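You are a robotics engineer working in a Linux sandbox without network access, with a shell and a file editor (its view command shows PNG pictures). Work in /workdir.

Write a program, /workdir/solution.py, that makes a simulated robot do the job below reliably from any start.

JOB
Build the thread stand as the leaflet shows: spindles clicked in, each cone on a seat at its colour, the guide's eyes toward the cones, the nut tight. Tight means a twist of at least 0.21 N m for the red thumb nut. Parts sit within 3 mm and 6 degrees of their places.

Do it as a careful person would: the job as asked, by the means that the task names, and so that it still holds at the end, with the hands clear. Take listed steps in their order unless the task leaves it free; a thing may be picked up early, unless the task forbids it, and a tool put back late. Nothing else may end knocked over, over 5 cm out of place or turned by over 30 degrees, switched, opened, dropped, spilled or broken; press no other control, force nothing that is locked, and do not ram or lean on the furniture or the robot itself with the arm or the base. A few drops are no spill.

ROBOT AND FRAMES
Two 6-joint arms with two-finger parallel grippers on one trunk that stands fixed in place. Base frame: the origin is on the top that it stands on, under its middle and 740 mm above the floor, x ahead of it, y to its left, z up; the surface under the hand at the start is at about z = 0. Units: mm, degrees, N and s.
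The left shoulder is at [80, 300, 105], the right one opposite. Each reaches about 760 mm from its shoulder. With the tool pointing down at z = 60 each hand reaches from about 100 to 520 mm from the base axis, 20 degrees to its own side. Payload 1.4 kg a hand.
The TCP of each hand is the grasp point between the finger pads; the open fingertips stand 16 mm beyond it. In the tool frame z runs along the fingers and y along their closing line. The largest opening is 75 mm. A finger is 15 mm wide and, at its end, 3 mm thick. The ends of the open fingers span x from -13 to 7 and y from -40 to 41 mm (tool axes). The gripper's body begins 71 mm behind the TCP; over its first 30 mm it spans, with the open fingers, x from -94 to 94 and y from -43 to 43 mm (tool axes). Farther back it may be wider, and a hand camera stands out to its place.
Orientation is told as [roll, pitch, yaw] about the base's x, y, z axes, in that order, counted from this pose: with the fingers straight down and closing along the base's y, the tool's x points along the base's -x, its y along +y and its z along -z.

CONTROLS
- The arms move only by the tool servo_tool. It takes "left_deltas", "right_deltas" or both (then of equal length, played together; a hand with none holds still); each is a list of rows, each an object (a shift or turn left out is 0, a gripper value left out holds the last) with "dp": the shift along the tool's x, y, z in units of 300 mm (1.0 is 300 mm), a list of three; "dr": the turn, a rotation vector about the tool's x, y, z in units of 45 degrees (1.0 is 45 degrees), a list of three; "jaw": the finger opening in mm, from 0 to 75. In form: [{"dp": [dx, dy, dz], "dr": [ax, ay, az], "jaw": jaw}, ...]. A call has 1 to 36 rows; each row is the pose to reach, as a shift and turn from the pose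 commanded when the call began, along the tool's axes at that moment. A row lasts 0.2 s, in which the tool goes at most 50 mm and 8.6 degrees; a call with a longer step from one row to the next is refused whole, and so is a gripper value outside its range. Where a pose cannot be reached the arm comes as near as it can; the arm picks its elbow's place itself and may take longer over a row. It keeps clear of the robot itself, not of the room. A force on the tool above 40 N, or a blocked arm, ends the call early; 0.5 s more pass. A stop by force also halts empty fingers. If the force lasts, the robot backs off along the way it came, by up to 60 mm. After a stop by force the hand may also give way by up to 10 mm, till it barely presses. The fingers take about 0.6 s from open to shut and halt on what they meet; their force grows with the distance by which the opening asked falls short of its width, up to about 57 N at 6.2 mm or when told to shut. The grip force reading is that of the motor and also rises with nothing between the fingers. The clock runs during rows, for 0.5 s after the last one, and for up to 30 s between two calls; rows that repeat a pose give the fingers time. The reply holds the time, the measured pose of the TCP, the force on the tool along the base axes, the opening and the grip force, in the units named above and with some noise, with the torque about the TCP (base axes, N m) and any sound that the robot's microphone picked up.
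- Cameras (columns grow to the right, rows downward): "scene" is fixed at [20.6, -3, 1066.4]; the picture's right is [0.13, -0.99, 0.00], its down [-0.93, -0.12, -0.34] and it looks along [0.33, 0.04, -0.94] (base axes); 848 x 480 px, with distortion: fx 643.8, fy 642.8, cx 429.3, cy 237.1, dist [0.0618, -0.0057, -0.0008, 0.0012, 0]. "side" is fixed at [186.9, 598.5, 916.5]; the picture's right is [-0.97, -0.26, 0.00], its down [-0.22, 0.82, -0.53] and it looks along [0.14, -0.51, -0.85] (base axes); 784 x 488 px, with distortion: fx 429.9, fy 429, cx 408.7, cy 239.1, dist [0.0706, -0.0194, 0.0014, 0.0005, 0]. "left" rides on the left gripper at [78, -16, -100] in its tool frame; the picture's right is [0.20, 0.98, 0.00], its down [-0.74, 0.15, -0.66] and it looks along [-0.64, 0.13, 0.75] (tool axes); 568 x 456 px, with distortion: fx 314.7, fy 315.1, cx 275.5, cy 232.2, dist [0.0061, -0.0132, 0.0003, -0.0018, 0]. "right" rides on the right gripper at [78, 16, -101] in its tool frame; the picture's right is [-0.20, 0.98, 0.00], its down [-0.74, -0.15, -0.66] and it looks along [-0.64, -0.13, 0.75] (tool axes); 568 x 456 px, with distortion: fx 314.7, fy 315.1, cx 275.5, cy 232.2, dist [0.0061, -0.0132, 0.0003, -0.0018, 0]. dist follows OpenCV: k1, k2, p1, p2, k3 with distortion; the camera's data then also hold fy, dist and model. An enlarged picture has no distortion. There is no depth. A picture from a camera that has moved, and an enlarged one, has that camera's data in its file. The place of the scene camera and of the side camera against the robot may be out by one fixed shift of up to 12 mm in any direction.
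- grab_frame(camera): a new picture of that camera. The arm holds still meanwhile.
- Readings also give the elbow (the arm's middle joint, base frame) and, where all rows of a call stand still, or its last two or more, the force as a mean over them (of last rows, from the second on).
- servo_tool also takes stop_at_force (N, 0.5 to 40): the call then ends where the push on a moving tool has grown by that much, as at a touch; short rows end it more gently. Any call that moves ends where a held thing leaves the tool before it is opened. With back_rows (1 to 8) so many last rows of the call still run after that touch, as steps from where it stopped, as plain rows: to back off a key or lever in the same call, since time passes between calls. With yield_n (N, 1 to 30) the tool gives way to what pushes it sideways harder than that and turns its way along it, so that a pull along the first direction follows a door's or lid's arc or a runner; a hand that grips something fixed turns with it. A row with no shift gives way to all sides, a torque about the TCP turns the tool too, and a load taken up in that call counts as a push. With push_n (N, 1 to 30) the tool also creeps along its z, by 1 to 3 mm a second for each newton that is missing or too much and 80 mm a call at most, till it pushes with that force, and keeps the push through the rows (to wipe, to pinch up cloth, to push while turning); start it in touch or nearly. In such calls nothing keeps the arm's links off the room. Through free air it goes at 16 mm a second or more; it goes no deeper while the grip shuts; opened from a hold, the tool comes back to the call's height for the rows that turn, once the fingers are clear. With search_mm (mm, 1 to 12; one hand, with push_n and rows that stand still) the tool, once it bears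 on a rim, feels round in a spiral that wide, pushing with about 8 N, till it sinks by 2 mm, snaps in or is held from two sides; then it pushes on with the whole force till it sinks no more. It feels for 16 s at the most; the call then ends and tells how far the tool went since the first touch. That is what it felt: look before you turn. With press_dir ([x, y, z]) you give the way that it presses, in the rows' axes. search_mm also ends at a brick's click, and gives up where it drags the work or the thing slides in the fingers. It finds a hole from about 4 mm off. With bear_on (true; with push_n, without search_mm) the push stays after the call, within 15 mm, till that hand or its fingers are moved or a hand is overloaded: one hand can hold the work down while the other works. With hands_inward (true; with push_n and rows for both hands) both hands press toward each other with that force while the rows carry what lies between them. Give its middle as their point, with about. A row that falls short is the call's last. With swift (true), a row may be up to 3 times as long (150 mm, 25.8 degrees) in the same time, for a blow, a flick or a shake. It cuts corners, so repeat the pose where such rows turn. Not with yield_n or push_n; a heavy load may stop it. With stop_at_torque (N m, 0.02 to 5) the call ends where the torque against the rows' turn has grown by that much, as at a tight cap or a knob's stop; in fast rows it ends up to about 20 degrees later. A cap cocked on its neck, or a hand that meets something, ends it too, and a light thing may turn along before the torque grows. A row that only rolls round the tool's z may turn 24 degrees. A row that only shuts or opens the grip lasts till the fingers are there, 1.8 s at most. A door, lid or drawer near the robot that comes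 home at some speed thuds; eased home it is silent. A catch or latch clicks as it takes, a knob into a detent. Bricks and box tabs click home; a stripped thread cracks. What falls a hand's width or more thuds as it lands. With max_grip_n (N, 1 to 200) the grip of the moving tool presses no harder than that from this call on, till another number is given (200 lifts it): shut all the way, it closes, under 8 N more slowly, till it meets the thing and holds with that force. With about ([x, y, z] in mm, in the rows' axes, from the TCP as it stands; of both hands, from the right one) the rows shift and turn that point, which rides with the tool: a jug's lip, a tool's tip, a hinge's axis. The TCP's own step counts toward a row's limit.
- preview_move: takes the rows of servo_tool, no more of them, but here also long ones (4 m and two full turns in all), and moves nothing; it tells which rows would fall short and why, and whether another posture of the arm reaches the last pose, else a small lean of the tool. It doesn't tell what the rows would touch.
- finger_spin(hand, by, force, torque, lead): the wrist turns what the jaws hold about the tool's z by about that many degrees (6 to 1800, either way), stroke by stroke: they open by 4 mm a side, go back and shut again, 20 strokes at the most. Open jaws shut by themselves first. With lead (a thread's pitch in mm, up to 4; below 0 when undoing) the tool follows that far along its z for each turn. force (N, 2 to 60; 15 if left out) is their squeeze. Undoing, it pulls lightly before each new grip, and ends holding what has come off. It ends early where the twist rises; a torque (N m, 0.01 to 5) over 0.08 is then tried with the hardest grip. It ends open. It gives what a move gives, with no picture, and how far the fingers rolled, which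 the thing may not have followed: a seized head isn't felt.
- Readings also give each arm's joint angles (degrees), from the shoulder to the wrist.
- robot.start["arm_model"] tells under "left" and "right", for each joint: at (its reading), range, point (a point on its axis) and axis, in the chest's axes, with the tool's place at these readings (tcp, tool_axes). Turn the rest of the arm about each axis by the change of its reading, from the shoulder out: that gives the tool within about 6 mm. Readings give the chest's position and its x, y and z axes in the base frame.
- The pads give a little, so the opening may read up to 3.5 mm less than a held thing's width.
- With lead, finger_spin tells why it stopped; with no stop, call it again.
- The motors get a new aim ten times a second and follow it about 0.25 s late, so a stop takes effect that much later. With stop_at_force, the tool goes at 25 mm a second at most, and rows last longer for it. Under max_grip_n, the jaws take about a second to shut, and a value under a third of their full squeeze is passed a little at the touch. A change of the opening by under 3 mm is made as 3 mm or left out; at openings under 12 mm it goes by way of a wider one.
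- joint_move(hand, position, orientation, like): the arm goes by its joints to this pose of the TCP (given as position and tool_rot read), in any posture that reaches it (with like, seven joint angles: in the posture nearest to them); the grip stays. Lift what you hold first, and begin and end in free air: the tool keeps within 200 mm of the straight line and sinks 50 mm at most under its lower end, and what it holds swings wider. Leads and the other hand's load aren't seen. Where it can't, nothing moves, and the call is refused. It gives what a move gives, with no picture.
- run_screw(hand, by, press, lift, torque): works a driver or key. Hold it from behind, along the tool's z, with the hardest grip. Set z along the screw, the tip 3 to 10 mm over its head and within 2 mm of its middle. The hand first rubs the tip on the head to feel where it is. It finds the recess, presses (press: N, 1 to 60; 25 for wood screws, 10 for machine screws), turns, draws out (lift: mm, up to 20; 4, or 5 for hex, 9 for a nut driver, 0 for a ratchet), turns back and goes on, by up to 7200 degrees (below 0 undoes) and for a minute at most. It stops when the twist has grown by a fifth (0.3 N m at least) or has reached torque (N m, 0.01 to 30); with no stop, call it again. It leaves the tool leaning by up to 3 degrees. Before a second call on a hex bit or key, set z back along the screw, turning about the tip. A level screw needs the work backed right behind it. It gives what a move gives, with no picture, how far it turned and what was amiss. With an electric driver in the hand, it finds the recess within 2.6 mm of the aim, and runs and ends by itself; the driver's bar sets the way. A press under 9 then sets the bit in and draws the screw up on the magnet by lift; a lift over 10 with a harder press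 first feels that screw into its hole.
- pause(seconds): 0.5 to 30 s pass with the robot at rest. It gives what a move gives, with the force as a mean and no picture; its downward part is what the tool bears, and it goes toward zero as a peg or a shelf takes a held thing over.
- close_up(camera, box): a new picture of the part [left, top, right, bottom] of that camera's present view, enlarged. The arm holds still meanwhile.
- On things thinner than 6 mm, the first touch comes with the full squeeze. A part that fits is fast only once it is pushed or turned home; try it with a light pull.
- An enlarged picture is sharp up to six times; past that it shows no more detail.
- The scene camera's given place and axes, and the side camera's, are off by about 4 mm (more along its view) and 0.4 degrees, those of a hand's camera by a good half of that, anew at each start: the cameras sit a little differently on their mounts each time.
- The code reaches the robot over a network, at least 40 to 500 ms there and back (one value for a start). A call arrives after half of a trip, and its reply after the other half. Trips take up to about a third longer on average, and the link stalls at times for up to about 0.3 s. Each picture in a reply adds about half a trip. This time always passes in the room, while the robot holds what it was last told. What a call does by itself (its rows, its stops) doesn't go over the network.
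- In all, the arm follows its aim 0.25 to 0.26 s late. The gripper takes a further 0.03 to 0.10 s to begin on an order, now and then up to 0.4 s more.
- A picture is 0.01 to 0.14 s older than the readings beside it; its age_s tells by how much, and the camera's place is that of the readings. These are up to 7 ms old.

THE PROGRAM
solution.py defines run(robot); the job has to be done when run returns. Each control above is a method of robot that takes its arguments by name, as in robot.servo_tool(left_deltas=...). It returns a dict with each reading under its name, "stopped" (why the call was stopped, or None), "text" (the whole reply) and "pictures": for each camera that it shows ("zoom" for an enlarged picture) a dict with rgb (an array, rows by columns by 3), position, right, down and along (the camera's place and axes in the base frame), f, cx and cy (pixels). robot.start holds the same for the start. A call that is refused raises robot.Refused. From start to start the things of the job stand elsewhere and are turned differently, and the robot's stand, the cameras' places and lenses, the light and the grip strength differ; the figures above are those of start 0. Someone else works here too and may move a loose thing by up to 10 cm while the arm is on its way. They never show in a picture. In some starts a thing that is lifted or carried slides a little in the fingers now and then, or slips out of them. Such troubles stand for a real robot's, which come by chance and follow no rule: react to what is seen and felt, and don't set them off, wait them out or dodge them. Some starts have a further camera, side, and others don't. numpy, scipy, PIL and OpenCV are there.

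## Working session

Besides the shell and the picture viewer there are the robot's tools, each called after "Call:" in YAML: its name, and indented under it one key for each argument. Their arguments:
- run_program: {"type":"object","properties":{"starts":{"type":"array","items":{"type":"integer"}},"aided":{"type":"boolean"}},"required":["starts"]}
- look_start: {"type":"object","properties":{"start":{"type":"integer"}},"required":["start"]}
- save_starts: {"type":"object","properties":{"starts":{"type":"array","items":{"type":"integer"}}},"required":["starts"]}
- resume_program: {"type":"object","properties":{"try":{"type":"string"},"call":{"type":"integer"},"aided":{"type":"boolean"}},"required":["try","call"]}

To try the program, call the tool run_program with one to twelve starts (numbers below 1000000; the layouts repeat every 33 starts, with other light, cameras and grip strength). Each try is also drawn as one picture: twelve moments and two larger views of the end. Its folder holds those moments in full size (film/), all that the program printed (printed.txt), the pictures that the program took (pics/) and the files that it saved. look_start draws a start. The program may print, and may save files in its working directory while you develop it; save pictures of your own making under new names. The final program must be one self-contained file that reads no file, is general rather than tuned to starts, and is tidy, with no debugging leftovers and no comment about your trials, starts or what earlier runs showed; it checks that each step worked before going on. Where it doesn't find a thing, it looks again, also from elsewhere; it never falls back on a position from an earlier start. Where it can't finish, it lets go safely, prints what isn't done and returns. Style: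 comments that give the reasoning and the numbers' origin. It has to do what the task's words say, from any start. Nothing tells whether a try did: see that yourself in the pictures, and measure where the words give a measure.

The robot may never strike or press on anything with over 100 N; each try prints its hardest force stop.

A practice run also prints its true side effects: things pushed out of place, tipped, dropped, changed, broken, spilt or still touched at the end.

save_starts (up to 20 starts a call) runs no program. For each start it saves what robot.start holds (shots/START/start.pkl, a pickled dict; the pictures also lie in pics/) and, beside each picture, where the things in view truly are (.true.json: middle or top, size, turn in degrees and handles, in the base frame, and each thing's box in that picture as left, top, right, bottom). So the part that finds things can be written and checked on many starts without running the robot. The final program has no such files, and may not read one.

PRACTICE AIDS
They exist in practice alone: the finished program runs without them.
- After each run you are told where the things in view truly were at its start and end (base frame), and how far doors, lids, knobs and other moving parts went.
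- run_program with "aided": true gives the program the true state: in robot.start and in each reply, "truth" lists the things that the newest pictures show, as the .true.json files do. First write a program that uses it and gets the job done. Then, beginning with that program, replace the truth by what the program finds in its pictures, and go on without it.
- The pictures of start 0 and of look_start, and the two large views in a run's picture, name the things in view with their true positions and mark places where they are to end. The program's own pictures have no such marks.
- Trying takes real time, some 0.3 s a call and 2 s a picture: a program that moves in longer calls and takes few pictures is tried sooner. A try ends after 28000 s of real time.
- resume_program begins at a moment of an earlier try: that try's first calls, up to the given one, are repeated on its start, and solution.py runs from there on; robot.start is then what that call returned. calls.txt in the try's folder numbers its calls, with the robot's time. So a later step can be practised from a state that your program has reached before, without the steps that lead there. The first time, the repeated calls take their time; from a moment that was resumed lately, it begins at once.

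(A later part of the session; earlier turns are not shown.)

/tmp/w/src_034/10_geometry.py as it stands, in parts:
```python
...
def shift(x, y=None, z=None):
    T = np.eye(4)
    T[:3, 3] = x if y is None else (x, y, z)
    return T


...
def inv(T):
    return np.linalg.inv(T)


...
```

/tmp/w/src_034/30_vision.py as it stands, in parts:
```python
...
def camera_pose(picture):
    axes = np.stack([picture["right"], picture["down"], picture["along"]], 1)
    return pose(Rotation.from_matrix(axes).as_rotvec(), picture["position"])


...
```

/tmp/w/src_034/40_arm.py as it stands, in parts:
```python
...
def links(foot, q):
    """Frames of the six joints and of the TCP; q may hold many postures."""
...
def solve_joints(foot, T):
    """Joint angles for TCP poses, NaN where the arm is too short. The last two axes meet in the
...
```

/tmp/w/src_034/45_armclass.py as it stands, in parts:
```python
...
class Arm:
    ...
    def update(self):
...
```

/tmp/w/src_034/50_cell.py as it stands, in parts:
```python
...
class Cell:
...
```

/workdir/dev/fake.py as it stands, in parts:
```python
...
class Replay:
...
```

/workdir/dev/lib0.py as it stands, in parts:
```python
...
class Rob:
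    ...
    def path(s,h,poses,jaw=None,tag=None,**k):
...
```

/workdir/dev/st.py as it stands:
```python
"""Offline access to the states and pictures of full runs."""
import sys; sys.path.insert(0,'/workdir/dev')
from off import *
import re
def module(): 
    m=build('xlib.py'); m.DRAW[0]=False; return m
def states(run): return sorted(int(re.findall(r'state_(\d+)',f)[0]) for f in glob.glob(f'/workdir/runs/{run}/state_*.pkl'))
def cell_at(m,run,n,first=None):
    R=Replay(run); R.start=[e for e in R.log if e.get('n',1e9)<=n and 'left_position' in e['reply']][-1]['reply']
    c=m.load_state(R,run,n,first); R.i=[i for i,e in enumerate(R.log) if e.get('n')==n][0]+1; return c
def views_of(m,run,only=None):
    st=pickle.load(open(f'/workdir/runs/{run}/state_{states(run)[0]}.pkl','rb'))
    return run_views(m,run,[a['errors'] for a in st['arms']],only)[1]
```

```bash
cd /workdir; cat > /tmp/w/a2.py <<'EOF'
import sys; sys.path.insert(0,'/workdir/dev')
from st import *
m=module(); np.set_printoptions(precision=2,suppress=True,linewidth=200)
for run in sys.argv[1:]:
    R=Replay(run); c=m.Cell(R); out={}; moved={}
    for e in R.log:
        if 'refused' in e: continue
        if 'left_position' in e['reply']:
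            c.reply=e['reply']; [a.update() for a in c.arms]
            for a in c.arms: moved[a]=len(e['args'].get(a.name+'_deltas',[]))
        if e['reply']['pictures'] and e['args']['camera'] in ('left','right'):
            a=c.arms[e['args']['camera']=='right']; p=list(e['reply']['pictures'].values())[0]
            T=m.links(a.foot,a.q)[-1]; t=(m.inv(T)@m.camera_pose(p))[:3,3]-a.mount[:3,3]
            out.setdefault((a.name,'rest' if not moved[a] else 'short' if moved[a]<8 else 'long'),[]).append(t)
    for k in sorted(out): print(run,k,len(out[k]),np.mean(out[k],0),np.std(out[k],0))
EOF
python3 /tmp/w/a2.py 034_start55 034_start54; python3 - <<'EOF'
import sys; sys.path.insert(0,'/workdir/dev')
from st import *
m=module(); foot=m.shift(60,-300,0); np.set_printoptions(precision=1,suppress=True)
for q in ((62,-49.8,125.1,80.2,25.7,-103),(-97.5,-29.7,105.4,79.2,-45.6,107.1)):
    print([round(m.solve_joints(foot,m.shift(np.multiply((31,-2,-9),f))@m.links(foot,np.array(q)*m.DEG)[-1])[5]/m.DEG+0.6,1) for f in (0,.35,.5,.75,1)], m.links(foot,np.array(q)*m.DEG)[3][:3,3]-foot[:3,3])
EOF
grep -n "joint_room\|ERRORS\|HIGH" src/*.py | cut -c1-170
```

```text
034_start55 ('left', 'long') 90 [ 0.3  -0.47 -0.24] [0.32 0.26 0.23]
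034_start55 ('left', 'rest') 4 [ 0.91 -0.44 -0.68] [0.17 0.2  0.04]
034_start55 ('left', 'short') 15 [ 0.33 -0.5  -0.27] [0.39 0.23 0.26]
034_start55 ('right', 'long') 181 [0.28 1.09 0.3 ] [0.51 0.5  0.43]
034_start55 ('right', 'rest') 2 [-0.2   0.58  0.14] [0.24 0.06 0.08]
034_start55 ('right', 'short') 47 [0.2  1.15 0.33] [0.38 0.42 0.28]
034_start54 ('left', 'long') 47 [-0.29  0.94  0.27] [0.36 0.32 0.19]
034_start54 ('left', 'rest') 10 [-0.45  0.73  0.36] [0.25 0.25 0.25]
034_start54 ('left', 'short') 31 [-0.36  0.86  0.18] [0.28 0.38 0.21]
034_start54 ('right', 'long') 54 [-0.58 -0.24 -0.01] [0.36 0.59 0.28]
034_start54 ('right', 'rest') 13 [-0.54  0.16  0.04] [0.33 0.32 0.2 ]
034_start54 ('right', 'short') 44 [-0.69 -0.06  0.08] [0.39 0.53 0.23]
[np.float64(-102.4), np.float64(-109.8), np.float64(-112.5), np.float64(-116.6), np.float64(-120.2)] [ 18.8  35.4 395.6]
[np.float64(107.7), np.float64(113.2), np.float64(115.4), np.float64(118.9), np.float64(122.3)] [ -14.6 -110.8  453. ]
src/40_arm.py:9:HIGH = np.array([148, 118, 175, 88, 88, 118]) * DEG
src/40_arm.py:17:ERRORS = np.array([(0, 1.5)] * 6 + [(0, 6)] * 3 + [(0, 0.8)] * 2 + [(0, 2.5)] * 3 + [(0, 0.3)] * 3
src/40_arm.py:67:def joint_room(q):
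src/40_arm.py:69:    return np.nan_to_num(np.minimum(q - LOW, HIGH - q).min(-1) / DEG, nan=-99)
src/45_armclass.py:17:        self.errors = ERRORS[:, 0].copy()
src/45_armclass.py:154:            aims.append(np.clip(resting + lead, LOW, HIGH))
src/45_armclass.py:164:        if joint_room(plain).min() < 0.5:
src/50_cell.py:121:                return np.clip(high, LOW + 3 * DEG, HIGH - 3 * DEG)
src/50_cell.py:146:        vias = vias[(joint_room(vias) > 5) & (links(arm.foot, vias)[-1][:, 2, 3] > 200)]
src/50_cell.py:154:        if joint_room(goal) < 0:
src/50_cell.py:195:        return postures[(joint_room(postures) > 6) & outside & (np.abs(postures[:, 0]) < 100 * DEG)]
src/60_calibrate.py:39:        return T, ERRORS[:, 0] + ERRORS[:, 1] * x[3:].reshape(len(arms), -1)
src/60_calibrate.py:50:    start = np.concatenate([np.zeros(3), *((arm.errors - ERRORS[:, 0]) / ERRORS[:, 1] for arm in arms)])
src/65_planning.py:90:    slack = joint_room(q).min(-1)
src/70_handling.py:11:    blocked = np.flatnonzero(joint_room(arm.joints_for(poses)) < 2)
src/70_handling.py:155:    with cell.avoiding([part for q in ahead[joint_room(ahead) > 0] for part in arm.body(q, 60)[:6]]):
src/85_nut.py:16:    free = joint_room(q).min(1) > 4
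```

```bash
cd /workdir; python3 - <<'EOF'
import re,glob,collections,numpy as np
S=collections.defaultdict(list)
for f in sorted(glob.glob('runs/03[34]_start*/notes.txt')+glob.glob('runs/029_start*/notes.txt')):
    if '034_start55' in f: continue
    for l in open(f):
        g=re.match(r'\[(\d+)\] inspect <([a-z ]+) \[.*sup ([\d.]+)/(\d+)',l)
        if g: S[g[2].split()[-1]].append((float(g[3]),int(g[4]),f[5:-10],g[1]))
for k,v in S.items(): print(k,len(v),np.percentile([a[0] for a in v],(5,25,50)).round(2),'seen',np.percentile([a[1] for a in v],(0,5,50)),[a for a in sorted(v) if a[0]<0.65][:9])
EOF
for s in 75 45 54; do echo == $s; grep -E "TROUBLE|REFOUND|examined|\| " runs/034_start$s/notes.txt | grep -v "heard: snap" | cut -c1-210 | head -24; done
```

```text
spindle 134 [0.81 0.84 0.88] seen [ 15.   35.6 111. ] [(0.16, 19, '034_start75', '186')]
seat 151 [0.82 0.86 0.9 ] seen [  0.  113.5 127. ] [(0.0, 0, '034_start45', '345'), (0.0, 0, '034_start54', '377'), (0.07, 10, '029_start41', '277')]
cone 124 [0.92 0.95 0.97] seen [ 36.   187.45 227.  ] [(0.26, 39, '034_start54', '437'), (0.32, 36, '034_start54', '475'), (0.46, 52, '034_start54', '511'), (0.6, 55, '034_start54', '513')]
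mast 21 [0.63 0.74 0.8 ] seen [100. 111. 150.] [(0.58, 100, '033_start90', '471'), (0.63, 111, '034_start75', '545')]
bar 46 [0.55 0.7  0.8 ] seen [ 48.    56.25 145.  ] [(0.26, 63, '029_start40', '545'), (0.52, 53, '034_start113', '551'), (0.54, 162, '029_start41', '545'), (0.57, 82, '034_start45', '674'), (0.57, 123, '029_start43', '550'), (0.61, 116, '029_start43', '552')]
nut 19 [0.7  0.92 0.95] seen [ 0.  32.4 75. ] [(0.0, 0, '033_start39', '588')]
== 75
[158] TROUBLE the spindle is not where it was line 2579, in fit_part
[183] examined <spindle [ 511.4 -556.6    9.1] lean 8.3 yaw 12.2 sup 0.40/102> <spindle [ 500.8 -565.   102.2] lean 175.8 yaw -167.8 sup 0.43/95>
[183] REFOUND <spindle [ 500.8 -565.   102.2] lean 175.8 yaw -167.8 sup 0.43/95> [ 0.99  0.59 93.13] ov_014.jpg
[186] TROUBLE the spindle is not where it was ne 2579, in fit_part
[216] examined <spindle [ 500.5 -564.7    9.9] lean 0.2 yaw 12.2 sup 0.73/183> <spindle [ 500.7 -564.5  104.6] lean 179.8 yaw -167.8 sup 0.62/148>
[216] REFOUND <spindle [ 500.5 -564.7    9.9] lean 0.2 yaw 12.2 sup 0.73/183> [ -0.29   0.26 -92.22] ov_017.jpg
[614] TROUBLE the bar was missed by the fingers   File "solution.py", line 2438, in persist
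[645] REFOUND <bar [597.5 -72.3   1. ] lean 1.4 yaw -95.5 sup 0.79/2080> [14.9  -2.23  0.71] ov_082.jpg
[645] TROUBLE no grip takes the bar to its place Traceback (most recent call last):
[645] TROUBLE no grip takes the bar to its place Traceback (most recent call last):
[645] TROUBLE no grip takes the bar to its place Traceback (most recent call last):
[803]    | stopped in row 6 (right hand): the torque grew by the amount asked; the commanded pose is now the measured one
== 45
[345] TROUBLE the seat is not where it was ", line 2579, in fit_part
[370] examined <seat [ 155.9 -448.1    0.1] lean 0.2 yaw -0.0 sup 0.84/249>
[370] REFOUND <seat [ 155.9 -448.1    0.1] lean 0.2 yaw -0.0 sup 0.84/249> [-66.55  54.22  -0.14] ov_033.jpg
[625]    | stopped in row 6 (right hand): the held thing left the tool; the commanded pose is now the measured one
[626] TROUBLE the bar has slipped out of the fingers e 1881, in lift
[659] REFOUND <bar [ 520.3 -116.1    0.9] lean 0.7 yaw -92.9 sup 0.90/2777> [ -1.51  -0.06 -35.18] ov_077.jpg
[820]    | stopped in row 5 (right hand): the torque grew by the amount asked; the commanded pose is now the measured one
== 54
[122] TROUBLE the spindle has not clicked in Traceback (most recent call last):
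[256]    | right hand out of reach, approached as far as the arm can: row 3 (row 3: the arm would meet the other arm; short by 4.0 mm and 0.0 degrees)
[257] TROUBLE the right arm stopped: out of reach ^^^^^^^^^^^^^^^^^^^^^^^^^^^^^^^^^
[377] TROUBLE the seat is not where it was  site)
[410] examined <seat [ 235.9 -240.5    0.1] lean 0.1 yaw 0.0 sup 0.56/166>
[410] REFOUND <seat [ 235.9 -240.5    0.1] lean 0.1 yaw 0.0 sup 0.56/166> [62.29 47.31 -1.02] ov_052.jpg
[437] TROUBLE the black cone is not where it was 2579, in fit_part
[473] REFOUND <black cone [172.1 286.1   0. ] lean 0.0 yaw -9.5 sup 0.76/1272> [ 0.55 -0.22 -0.08] ov_058.jpg
[475] TROUBLE the black cone is not where it was 2579, in fit_part
[509] REFOUND <black cone [171.8 286.3   0. ] lean 0.0 yaw -9.3 sup 0.84/1344> [-0.28  0.26  0.  ] ov_060.jpg
[827]    | stopped in row 4 (right hand): the torque grew by the amount asked; the commanded pose is now the measured one
```

```bash
cd /workdir; ls; wc -l src/*; cat src/40_arm.py
```

```text
__pycache__
dev
pics
runs
shots
solution.py
src
start0
   160 src/10_geometry.py
   217 src/20_shapes.py
   253 src/30_vision.py
    74 src/40_arm.py
   204 src/45_armclass.py
   229 src/50_cell.py
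   262 src/55_finding.py
    76 src/60_calibrate.py
   302 src/65_planning.py
   181 src/70_handling.py
   162 src/80_fitting.py
   179 src/85_nut.py
   160 src/88_mending.py
   146 src/90_job.py
  2605 total


# ----------------------------------------------------------------------------------------------
# The arms. Joint angles are kept as six radians, signed alike for both arms. The link lengths
# and joint ranges are those of robot.start["arm_model"], turned back to the zero pose.
# ----------------------------------------------------------------------------------------------
TOOL_DOWN = np.diag([-1.0, 1.0, -1.0, 1.0])
LOW = np.array([-148, -88, 17, -88, -88, -118]) * DEG  # the elbow is straight at 14, and must not pass that
HIGH = np.array([148, 118, 175, 88, 88, 118]) * DEG
UPPER_ARM, FOREARM, WRIST, REACH = 264.0, (245.0, 0.0, 60.0), 74.0, (44.0, 0.0, 166.3)
LINK_MASS = (1.5, 1.0, 0.5, 1.1)  # kg, rough: they only scale the sag that is calibrated
STIFFNESS = np.array([80, 80, 80, 25, 10, 10])  # N m a radian, from the force readings in a push
FRICTION = np.array([0.24, 0.5, 0.48, 0.45, 0.42, 0.33]) * DEG  # how far a joint rests behind its aim

# What may differ from the readings, as (usual value, deviation), in mm and degrees: joint zeros,
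# the foot's place and tilt, the camera's mount, sag per N m of gravity, and play in the joints.
ERRORS = np.array([(0, 1.5)] * 6 + [(0, 6)] * 3 + [(0, 0.8)] * 2 + [(0, 2.5)] * 3 + [(0, 0.3)] * 3
                  + [(0, 1e-3), (0.06, 0.05), (0.14, 0.07), (0.14, 0.1), (0.27, 0.1), (0, 1e-3)]
                  + [(-0.15, 0.03), (-0.02, 0.02), (0, 0.02), (-0.02, 0.02), (-0.06, 0.03), (-0.02, 0.02)])


def links(foot, q):
    """Frames of the six joints and of the TCP; q may hold many postures."""
    q = np.moveaxis(np.asarray(q), -1, 0)
    frames = [foot @ turn(2, q[0])]
    for offset, axis, angle in (((20, 0, 105), 1, q[1]), ((0, 0, UPPER_ARM), 1, q[2] - np.pi / 2),
                                (FOREARM, 1, q[3] - np.pi / 2), ((0, 0, -WRIST), 0, -q[4]),
                                ((0, 0, 0), 2, -q[5])):
        frames.append(frames[-1] @ shift(offset) @ turn(axis, angle))
    return frames + [frames[-1] @ TOOL_DOWN @ shift(REACH)]


def jacobian(frames, point):
    """Rows: turn and shift (mm) of a point on the hand for one radian of each joint."""
    axes = np.stack([frames[j][..., :3, k] * sign for j, (k, sign) in
                     enumerate(((2, 1), (1, 1), (1, 1), (1, 1), (0, -1), (2, -1)))], -2)
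    levers = np.stack([point - frame[..., :3, 3] for frame in frames[:6]], -2)
    return np.swapaxes(np.concatenate([axes, np.cross(axes, levers)], -1), -1, -2)


def gravity(frames):
    """The joints' torque (N m) from the arm's weight."""
    places = [frame[..., :3, 3] for frame in frames]
    centres = [(places[j] + places[j + 1]) / 2 for j in (1, 2, 3)] + [0.7 * places[5] + 0.3 * places[6]]
    return sum(-9.81e-3 * mass * jacobian(frames, centre)[..., 5, :] * (np.arange(6) <= last)
               for mass, centre, last in zip(LINK_MASS, centres, (1, 2, 3, 5)))


def solve_joints(foot, T):
    """Joint angles for TCP poses, NaN where the arm is too short. The last two axes meet in the
    plane of the first four links, so the solution is closed."""
    W = inv(foot) @ T @ shift(np.negative(REACH)) @ TOOL_DOWN
    heading = np.arctan2(W[..., 1, 3], W[..., 0, 3])
    W = turn(2, -heading) @ W
    pitch = np.arctan2(W[..., 0, 2], W[..., 2, 2])
    out = W[..., 0, 3] - 20 + WRIST * np.sin(pitch)
    up = W[..., 2, 3] - 105 + WRIST * np.cos(pitch)
    forearm = np.linalg.norm(FOREARM)
    cosine = (out ** 2 + up ** 2 - UPPER_ARM ** 2 - forearm ** 2) / (2 * UPPER_ARM * forearm)
    bend = np.arccos(np.where(np.abs(cosine) <= 1, cosine, np.nan))
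    shoulder = np.arctan2(out, up) - np.arctan2(forearm * np.sin(bend), UPPER_ARM + forearm * np.cos(bend))
    elbow = bend + np.arctan2(FOREARM[2], FOREARM[0])
    return np.stack([heading, shoulder, elbow, pitch + np.pi - shoulder - elbow,
                     np.arcsin(np.clip(W[..., 1, 2], -1, 1)), -np.arctan2(W[..., 1, 0], W[..., 1, 1])], -1)


def joint_room(q):
    """Degrees to the nearest joint limit; negative where there is no such posture."""
    return np.nan_to_num(np.minimum(q - LOW, HIGH - q).min(-1) / DEG, nan=-99)


def tool_turn(heading, tilt):
    """The tool pointing down, tipped by tilt toward a heading, with its closing line level."""
    return turn(2, heading) @ turn(1, np.negative(tilt)) @ TOOL_DOWN
```

```bash
cd /workdir; cat src/45_armclass.py src/50_cell.py
```

```text
def eased(distance):
    """Shares of a way that is so many full rows long, with a soft start and end."""
    n = int(np.ceil(1.5 * distance)) + 1
    t = np.arange(1, n + 1) / n
    return t * t * (3 - 2 * t)


class Arm:
    """One arm: its readings (q), its command (aim), and the model that tells where it truly is."""

    def __init__(self, cell, name):
        self.cell, self.name = cell, name
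        self.side = 1 if name == "right" else -1
        self.foot = shift(*cell.reply["arm_model"][name]["point"][0][:2], 0)
        self.errors = ERRORS[:, 0].copy()
        self.q = self.aim = solve_joints(self.foot, self.read_pose())
        self.mount = inv(self.read_pose()) @ camera_pose(cell.reply["pictures"][name])
        self.way = np.zeros(6)  # on which side of its play each joint lies, -1 to 1
        self.held = self.in_hand = self.hold = None  # the part, its pose in the tool's frame, the opening

    def reading(self, what):
        return np.array(self.cell.reply[f"{self.name}_{what}"])

    def gape(self):
        return float(self.reading("gripper_width"))

    def read_pose(self):
        turned = Rotation.from_euler("xyz", self.reading("tool_rot"), degrees=True)
        return pose(turned.as_rotvec(), self.reading("position")) @ TOOL_DOWN

    def update(self):
        # The pose is the finer reading, but with the elbow near straight it leaves the joints in
        # doubt. So both count, each by its scatter: 0.05 degrees and 0.1 mm.
        q = (self.reading("joint angles")[[0, 1, 3, 4, 5, 6]] - (0, 0, 0, 0, 90, 0)) * DEG
        q[[0, 4, 5]] *= self.side
        frames, weights = links(self.foot, q), np.repeat([1, 0.05 * DEG / 0.1], 3)
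        J = jacobian(frames, frames[-1][:3, 3]) * weights[:, None]
        q += np.linalg.solve(J.T @ J + np.eye(6), J.T @ (twist_between(frames[-1], self.read_pose()) * weights))
        self.way = np.clip(self.way + (q - self.q) / (0.15 * DEG), -1, 1)
        self.q = q
        if self.held:
            self.held.T = self.tcp() @ self.in_hand

    # The model.
    def true_foot(self, errors):
        return self.foot @ pose((*errors[9:11] * DEG, 0), errors[6:9])

    def bias(self, q, way, errors):
        return (errors[:6] + errors[17:23] * gravity(links(self.foot, q)) + errors[23:] * way) * DEG

    def frames(self, q, way=0, errors=None):
        errors = self.errors if errors is None else errors
        return links(self.true_foot(errors), q + self.bias(q, way, errors))

    def chain(self, q, truly):
        """The frames from the foot to the TCP, as they truly are or as the readings have them."""
        return [self.true_foot(self.errors), *self.frames(q)] if truly else [self.foot, *links(self.foot, q)]

    def lens_mount(self, errors=None):
        errors = self.errors if errors is None else errors
        return shift(errors[11:14]) @ self.mount @ pose(errors[14:17] * DEG)

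    def tcp(self):
        return self.frames(self.q, self.way)[-1]

    def joints_for(self, T, way=0):
        """The readings at which the TCP is truly at T."""
        q = solve_joints(self.true_foot(self.errors), T)
        return q - self.bias(q - self.errors[:6] * DEG, way, self.errors)

    def body(self, q=None, opening=None):
        """The hand and the links as things, at present or for many postures."""
        frames = self.frames(self.q, self.way) if q is None else self.frames(q)
        opening = self.gape() if opening is None else opening
        return [Thing("hand", hand_shape(2 * round(opening / 2)), frames[-1]),
                Thing("camera", CAMERA_CASE, frames[-1] @ self.lens_mount()),
                Thing("bracket", BRACKET, frames[-1]),
                *(Thing("link", LINKS[j], frames[j]) for j in (3, 2, 1, 0)),
                Thing("foot", KEEP_OUT[0], self.true_foot(self.errors))]

    def own_room(self, postures, opening):
        """For each posture, how far the hand and its load keep from the arm's own body and from the
        parked other arm, both truly and by the readings, which the robot goes by. The hand's shape
        is 4 mm on the safe side, which only the other arm needs."""
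        parts = [(hand_shape(2 * round(opening / 2)), KEYED[0]), (CAMERA_CASE, self.mount)]
        parts += [(self.held.shape, self.in_hand)] if self.held else []
        other, gaps = self.cell.other(self), []
        for truly in (True, False):
            tools = self.chain(postures, truly)[-1]
            near = (np.linalg.norm(tools[:, :2, 3] - other.foot[:2, 3], axis=1) < 400).any()
            for arm, q, grace in [(self, postures, 4)] + [(other, other.parked(), 0)] * int(near):
                for link, shape in zip(arm.chain(q, truly), KEEP_OUT):
                    gaps.append(grace + clearance([Thing("part", part, inv(link) @ tools @ T) for part, T in parts],
                                                  [Thing("link", shape, KEYED[0])]))
        return np.min(gaps, 0)

    def parked(self):
        """High up and turned to its own side, where it is out of the way and of the pictures."""
        heading = -self.side * 50 * DEG
        place = self.foot[:3, 3] + (290 * np.cos(heading), 290 * np.sin(heading), 330)
        return self.joints_for(shift(place) @ tool_turn(heading, 40 * DEG))

    # Motion.
    def send(self, aims, jaw=None, **options):
        """Commands these postures, one to a row. A call's rows count from its first pose, so
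        20 rows of 8 degrees keep their turn under half a circle."""
        path = np.vstack([self.aim, aims])
        poses = links(self.foot, path)[-1]
        steps = np.linalg.norm(twist_between(poses[:-1], poses[1:]).reshape(-1, 2, 3), axis=2)
        parts = (steps / (8.3 * DEG, 48)).max(1).astype(int) + 1
        aims = [aim for a, b, n in zip(path, path[1:], parts) for aim in np.linspace(a, b, n + 1)[1:]]
        for first in range(0, len(aims), 20):
            batch = np.array(aims[first:first + 20])
            rows = [{"dp": (T[:3, 3] / 300).tolist(),
                     "dr": (Rotation.from_matrix(T[:3, :3]).as_rotvec() / (45 * DEG)).tolist(),
                     **({} if jaw is None else {"jaw": float(jaw)})}
                    for T in inv(links(self.foot, self.aim)[-1]) @ links(self.foot, batch)[-1]]
            reply = self.cell.call("servo_tool", **{self.name + "_deltas": rows}, **options)
            self.aim = batch[-1]
            stopped = reply["stopped"] or "out of reach" * ("out of reach" in reply["text"])
            if stopped:
                self.take_up_command()
            # A part that has only swung round between the pads still keeps them apart.
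            if self.held and jaw is None and self.gape() < self.hold - 4:
                part, self.held = self.held, None
                raise Lost(part, "has slipped out of the fingers")
            if stopped:
                raise Stopped(f"the {self.name} arm stopped: {stopped}")

    def take_up_command(self):
        """Rows count from the command, which a stop leaves unknown. joint_move sets it anew."""
        T = links(self.foot, self.q)[-1]
        self.aim = self.q
        turned = Rotation.from_matrix((T @ TOOL_DOWN)[:3, :3]).as_euler("xyz", degrees=True)
        self.cell.call("joint_move", hand=self.name, position=T[:3, 3].tolist(),
                       orientation=turned.tolist())

    def lead(self, lead, step):
        """How far the command must lead for a step. A joint that goes on keeps its lag; one that
        turns back gets a little less than its usual friction, as falling short is easier to mend."""
        onward = np.maximum(lead * np.sign(step), 0.75 * FRICTION)
        return np.sign(step) * np.where(np.abs(step) > 0.7 * DEG, FRICTION, np.minimum(onward, 2.5 * FRICTION))

    def follow(self, postures, jaw=None, wait=0, **options):
        """Goes through the postures, after some rows' wait for the fingers. Each joint's command
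        leads by what its friction takes."""
        lead, resting, aims = self.aim - self.q, self.q, [self.aim] * wait
        for q in postures:
            moving = np.abs(q - resting) > 0.05 * DEG
            lead = np.where(moving, self.lead(lead, q - resting), lead)
            resting = np.where(moving, q, resting)
            aims.append(np.clip(resting + lead, LOW, HIGH))
        self.send(aims + aims[-1:], jaw, **options)

    def line_to(self, T, pace=25.0):
        """Postures along the straight line to T, up to pace mm apart."""
        start = self.tcp()
        twist = twist_between(start, T)
        rows = max(np.linalg.norm(twist[3:]) / pace, np.linalg.norm(twist[:3]) / (6 * DEG))
        poses = np.array([nudged(start, twist * share) for share in eased(rows)])
        plain = self.joints_for(poses)
        if joint_room(plain).min() < 0.5:
            raise Trouble(f"the {self.name} arm cannot reach along that line")
        steps = np.diff(np.vstack([self.joints_for(start), plain]), axis=0)
        ways = itertools.accumulate(steps, lambda way, step: np.clip(way + step / (0.08 * DEG), -1, 1),
                                    initial=self.way)
        return self.joints_for(poses, np.array(list(ways))[1:])

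    def glide(self, T, pace=25.0, jaw=None):
        self.follow(self.line_to(T, pace), jaw)

    def settle(self, T, within=0.5, point=(0, 0, 0)):
        """Brings a point on the hand (tool frame) to within so many mm of its place at T, seen
        from above. The big joints stick and slip by some mm, so the wrist does the last part."""
        for _ in range(8):
            here = apply(self.tcp(), point)
            miss = apply(T, point) - here
            if np.linalg.norm(miss) > 3:
                self.glide(T)
            elif np.linalg.norm(miss[:2]) > within:
                step = np.zeros(6)
                step[3:5] = np.linalg.solve(jacobian(self.frames(self.q), here)[3:5, 3:5], miss[:2])
                self.follow([self.q + step])
            else:
                break

    def bear(self, T, point, force, torque=(0, 0, 0)):
        """The command at which the hand, held at T, presses on a point with this force (N) and
        torque (N m). Simply aiming deeper would push sideways as well."""
        q = self.joints_for(T)
        J = jacobian(self.frames(q), point)
        return q + (np.dot(torque, J[:3]) + np.dot(force, J[3:]) / 1000) / STIFFNESS

    def ramp(self, aims, step=1.0):
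        """Moves the command through these postures, by some degrees a row, and rests."""
        rows = [self.aim]
        for aim in aims:
            rows += list(np.linspace(rows[-1], aim, int(np.abs(aim - rows[-1]).max() / (step * DEG)) + 2)[1:])
        self.send(rows[1:] + rows[-1:] * 2)

    def jaws(self, opening, rows=4, **options):
        self.send([self.aim] * rows, opening, **options)


# ----------------------------------------------------------------------------------------------
# The cell: both arms, the cameras and all that is known to stand on the table.
# ----------------------------------------------------------------------------------------------
FAR = 45.0  # clearances beyond this all count the same


def clearance(movers, obstacles):
    """The least gap between the movers, which have many poses each, and the obstacles."""
    points = np.concatenate([apply(m.T, m.shape.skin) for m in movers], -2).astype(np.float32)
    gaps = np.full(len(points), FAR)
    low, high = points.min(1), points.max(1)
    for thing in obstacles:
        corners = apply(thing.T, thing.shape.corners)
        lo, hi = corners.min(0) - FAR, corners.max(0) + FAR
        rows = np.flatnonzero(((high > lo) & (low < hi)).all(1))
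        row, column = np.nonzero(((points[rows] > lo) & (points[rows] < hi)).all(2))
        if len(row):
            np.minimum.at(gaps, rows[row], thing.shape.gap(apply(inv(thing.T), points[rows[row], column])))
    return gaps


def canopy(height, with_leaflet=False):
    """Room to keep out of where it is not known what stands there: the table up to some height,
    and the strip beyond the arms' reach in which a leaflet may lean."""
    solids = [box((130, 900), (-900, 900), (0, height))]
    if with_leaflet:
        solids.append(Solid([(x, y, z) for y in (-900, 900) for x, z in ((510, 0), (670, 280), (900, 280), (900, 0))]))
    return Thing("canopy", Shape(solids), np.eye(4))


class Cell:
    def __init__(self, robot):
        self.robot, self.reply = robot, robot.start
        self.random = np.random.default_rng(0)
        self.arms = [Arm(self, "left"), Arm(self, "right")]
        self.fixed = {name: picture for name, picture in robot.start["pictures"].items()
                      if name not in ("left", "right")}
        self.places = {name: camera_pose(picture) for name, picture in self.fixed.items()}
        self.lenses = {name: Lens(picture) for name, picture in robot.start["pictures"].items()}
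        self.things, self.tables, self.clicks = [], {}, 0
        # The table, sunk a little as fingertips have to work right on it, and the scene camera's pole.
        self.fixtures = [Thing("table", Shape([box((-500, 1500), (-1500, 1500), (-100, -10))]), np.eye(4)),
                         Thing("pole", Shape([drum((65, 0), (65, 70)), drum((40, 0), (40, 1000))]), np.eye(4))]
        self.unknown = [canopy(205, True)]
        self.whim = 0.0  # chance in the plans' costs, so that a new attempt differs from one that failed

    def call(self, name, **arguments):
        try:
            reply = getattr(self.robot, name)(**arguments)
        except self.robot.Refused as refusal:
            raise Trouble(f"{name} was refused: {refusal}")
        self.clicks += any(sound in reply["text"].partition("heard")[2] for sound in ("snap", "click"))
        if "left_position" in reply:
            self.reply = reply
            for arm in self.arms:
                arm.update()
        return reply

    def other(self, arm):
        return self.arms[arm is self.arms[0]]

    # Pictures.
    def view(self, eye, about=None, width=None):
        """A picture by an arm or a fixed camera; enlarged if a point and a width (mm) are given."""
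        name = eye.name if isinstance(eye, Arm) else eye
        T = eye.tcp() @ eye.lens_mount() if isinstance(eye, Arm) else self.places[name]
        lens = self.lenses[name]
        if about is None:
            picture = self.call("grab_frame", camera=name)["pictures"][name]
        else:
            local = apply(inv(T), about)
            # Six times is the most that an enlarged picture resolves.
            half = np.clip(width / 2 * lens.focal[0] / max(local[2], 30), lens.size[1] / 12, lens.size[1] / 2)
            half = half * lens.size / lens.size[1]
            middle = np.clip(lens.project(local), half, lens.size - half)
            frame = [int(round(v)) for v in (*(middle - half), *(middle + half))]
            picture = self.call("close_up", camera=name, box=frame)["pictures"]["zoom"]
        return View(picture, Thing(name, None, T), self.blockers(eye))

    def blockers(self, eye):
        return [part for arm in self.arms for part in arm.body()
                if not (arm is eye and part.name in ("camera", "bracket"))] + self.fixtures[1:] * (eye != "scene")

    # Keeping clear.
    def standing(self, *without):
        held = [arm.held for arm in self.arms]
        return [thing for thing in self.things if thing not in held and thing not in without]

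    @contextlib.contextmanager
    def avoiding(self, things):
        before, self.unknown = self.unknown, self.unknown + things
        try:
            yield
        finally:
            self.unknown = before

    def room(self, arm, postures, opening=None, around=None):
        """For each posture, the arm's clearance. Unless the obstacles are given, all count, and
        so does what the arm carries."""
        opening = arm.gape() if opening is None else opening
        hand, camera, bracket, wrist, forearm = arm.body(postures, opening)[:5]
        movers = [hand, camera, bracket]
        if around is None:
            other = self.other(arm)
            around = self.standing() + self.unknown + other.body() + [other.held] * bool(other.held)
            movers += [arm.held.at(hand.T @ arm.in_hand)] if arm.held else []
        around = around + self.fixtures
        # The links are only roughly known, so they keep 10 mm more.
        return np.min([arm.own_room(postures, opening), clearance(movers, around),
                       clearance([wrist, forearm], around) - 10, clearance([camera], self.fixtures) - 10], 0)

    def raised(self, arm, q, rise):
        """The posture with the hand so much higher; it tips outward where the wrist runs out."""
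        T = arm.frames(q)[-1]
        inward = unit((arm.foot[:3, 3] - T[:3, 3]) * (1, 1, 0))
        for pull in (0, 30, 60, 100, 150):
            high = arm.joints_for(shift(UP * rise + inward * pull) @ T)
            if np.isfinite(high).all():
                return np.clip(high, LOW + 3 * DEG, HIGH - 3 * DEG)
        return q

    def rows_through(self, arm, corners):
        """Postures along straight lines in joint space, paced to 40 mm and 7 degrees a row."""
        fine = np.vstack([np.linspace(a, b, 30) for a, b in zip(corners, corners[1:])])
        poses = links(arm.foot, fine)[-1]
        steps = twist_between(poses[:-1], poses[1:])
        rows = np.maximum.reduce([np.linalg.norm(steps[:, 3:], axis=1) / 40,
                                  np.linalg.norm(steps[:, :3], axis=1) / (7 * DEG),
                                  np.abs(np.diff(fine, axis=0)).max(1) / (9 * DEG)])
        done = np.r_[0, np.cumsum(rows + 1e-9)]
        # Three rows to speed up and three to slow down.
        speeds = np.minimum(1, np.minimum(*(np.arange(1, int(done[-1]) + 5)[::k] for k in (1, -1))) / 4)
        marks = np.cumsum(speeds) / speeds.sum() * done[-1]
        return np.stack([np.interp(marks, done, joint) for joint in fine.T], 1)

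    def detours(self, arm, goal):
        """Lists of postures on the way to a goal: none, then both ends raised more and more, then
        with a posture in between that is drawn by lot."""
        heights = [arm.frames(q)[-1][2, 3] for q in (arm.q, goal)]
        yield []
        for height in (140, 200, 260, 320, 400):
            yield [self.raised(arm, q, max(height - z, 25)) for q, z in zip((arm.q, goal), heights)]
        vias = self.random.normal((arm.q + goal) / 2, 0.6, (400, 6))
        vias = vias[(joint_room(vias) > 5) & (links(arm.foot, vias)[-1][:, 2, 3] > 200)]
        for k, via in enumerate(itertools.islice(self.free(arm, vias), 30)):
            rise = (0, 60, 120)[k % 3]
            yield [self.raised(arm, arm.q, rise), via, self.raised(arm, goal, rise)] if rise else [via]

    def route(self, arm, goal, opening=None, tries=36, least=17):
        """Rows to a posture that keep 25 mm from all things, less only near the two ends. Failing
        that, the widest way will do down to so many mm, and a narrow one is taken at half speed."""
        if joint_room(goal) < 0:
            return None
        best = (-np.inf, None)
        for tried, detour in enumerate(itertools.islice(self.detours(arm, goal), tries)):
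            rows = self.rows_through(arm, [arm.q, *detour, goal])
            path = np.vstack([arm.q, rows])
            checked = np.vstack([path[0], np.stack([(path[1:] + path[:-1]) / 2, path[1:]], 1).reshape(-1, 6)])
            gaps = self.room(arm, checked, opening)
            places = links(arm.foot, checked)[-1][:, :3, 3]
            ends = [gaps[k] - 3 + 0.2 * np.linalg.norm(places - places[k], axis=1) for k in (0, -1)]
            width = 25 + (gaps - np.minimum(np.minimum(*ends), 25)).min()
            if width > best[0]:
                best = (width, rows if width > 17 else checked[1:])
            if best[0] >= (25 if tried < 5 else 20):
                break
        return best[1] if best[0] > least else None

    def travel(self, arm, goal, opening=None):
        rows = self.route(arm, goal, opening, least=12 - 2 * self.whim)
        if rows is None:
            raise Trouble(f"no free way for the {arm.name} arm")
        arm.follow(rows, opening)

    def park(self, arm):
        if np.abs(arm.parked() - arm.q).max() > 3 * DEG:
            self.travel(arm, arm.parked())

    # Looking.
    def outlooks(self, arm, target, distance, elevation, bearing=(-180, 180), count=20000):
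        """Postures in which the hand's camera has the target in the half of its picture that
        the fingers leave free. The ranges tell where the camera may be, seen from the target."""
        far = self.random.uniform(*distance, count)
        up, around, roll, pitch, pan = (self.random.uniform(*span, count) * DEG for span in
                                        (elevation, bearing, (-180, 180), (-27, -12), (-20, 20)))
        T = shift(target) @ turn(2, around) @ turn(1, -up - np.pi / 2)
        T[:, :3, 3] -= T[:, :3, 2] * far[:, None]
        postures = arm.joints_for(T @ turn(2, roll) @ turn(1, pan) @ turn(0, pitch) @ inv(arm.lens_mount()))
        # Near its own foot the arm would refuse to go on.
        frames = links(arm.foot, np.nan_to_num(postures))
        outside = np.min([np.linalg.norm((T[:, :2, 3] - arm.foot[:2, 3]), axis=1)
                          for T in (frames[-1], frames[-1] @ arm.mount)], 0) > 150
        return postures[(joint_room(postures) > 6) & outside & (np.abs(postures[:, 0]) < 100 * DEG)]

    def sight(self, arm, q, points, things, farthest=np.inf):
        """Which of the points the arm's camera would see from this posture."""
        hand, _, _, *arm_links = arm.body(q)
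        T, lens = hand.T @ arm.lens_mount(), self.lenses[arm.name]
        local = apply(inv(T), points)
        seen = lens.holds(lens.project(local), 10) & (local[:, 2] > 0) & (np.linalg.norm(local, axis=1) < farthest)
        seen[seen] = ~hidden(points[seen], T[:3, 3], [hand, *arm_links, *self.other(arm).body(), *things])
        return seen

    def go_and_look(self, arm, postures, points, things, costs=0.0, needed=0.85):
        """Goes to the nearest of the postures that is free and shows the points."""
        costs = costs + np.linalg.norm((postures - arm.q) * (1, 1, 1, 0.7, 0.7, 0.5), axis=1)
        ranked = []
        for q in itertools.islice(self.free(arm, postures[np.argsort(costs)]), 120):
            share = self.sight(arm, q, points, things).mean()
            if share > 0.3:
                ranked.append((-min(share, needed), len(ranked), q))
            if sum(entry[0] == -needed for entry in ranked) == 3:
                break
        for _, _, q in sorted(ranked)[:6]:
            rows = self.route(arm, q, tries=6)
            if rows is not None:
                arm.follow(rows)
                return True
        return False

    def free(self, arm, postures):
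        """Those of the postures, in their order, that keep 20 mm from everything."""
        for first in range(0, len(postures), 40):
            batch = postures[first:first + 40]
            # A camera has no need to dip among the cones.
            above = clearance(arm.body(batch)[:2], [canopy(105)])
            yield from batch[np.minimum(self.room(arm, batch) - 10, above) > 20]
```

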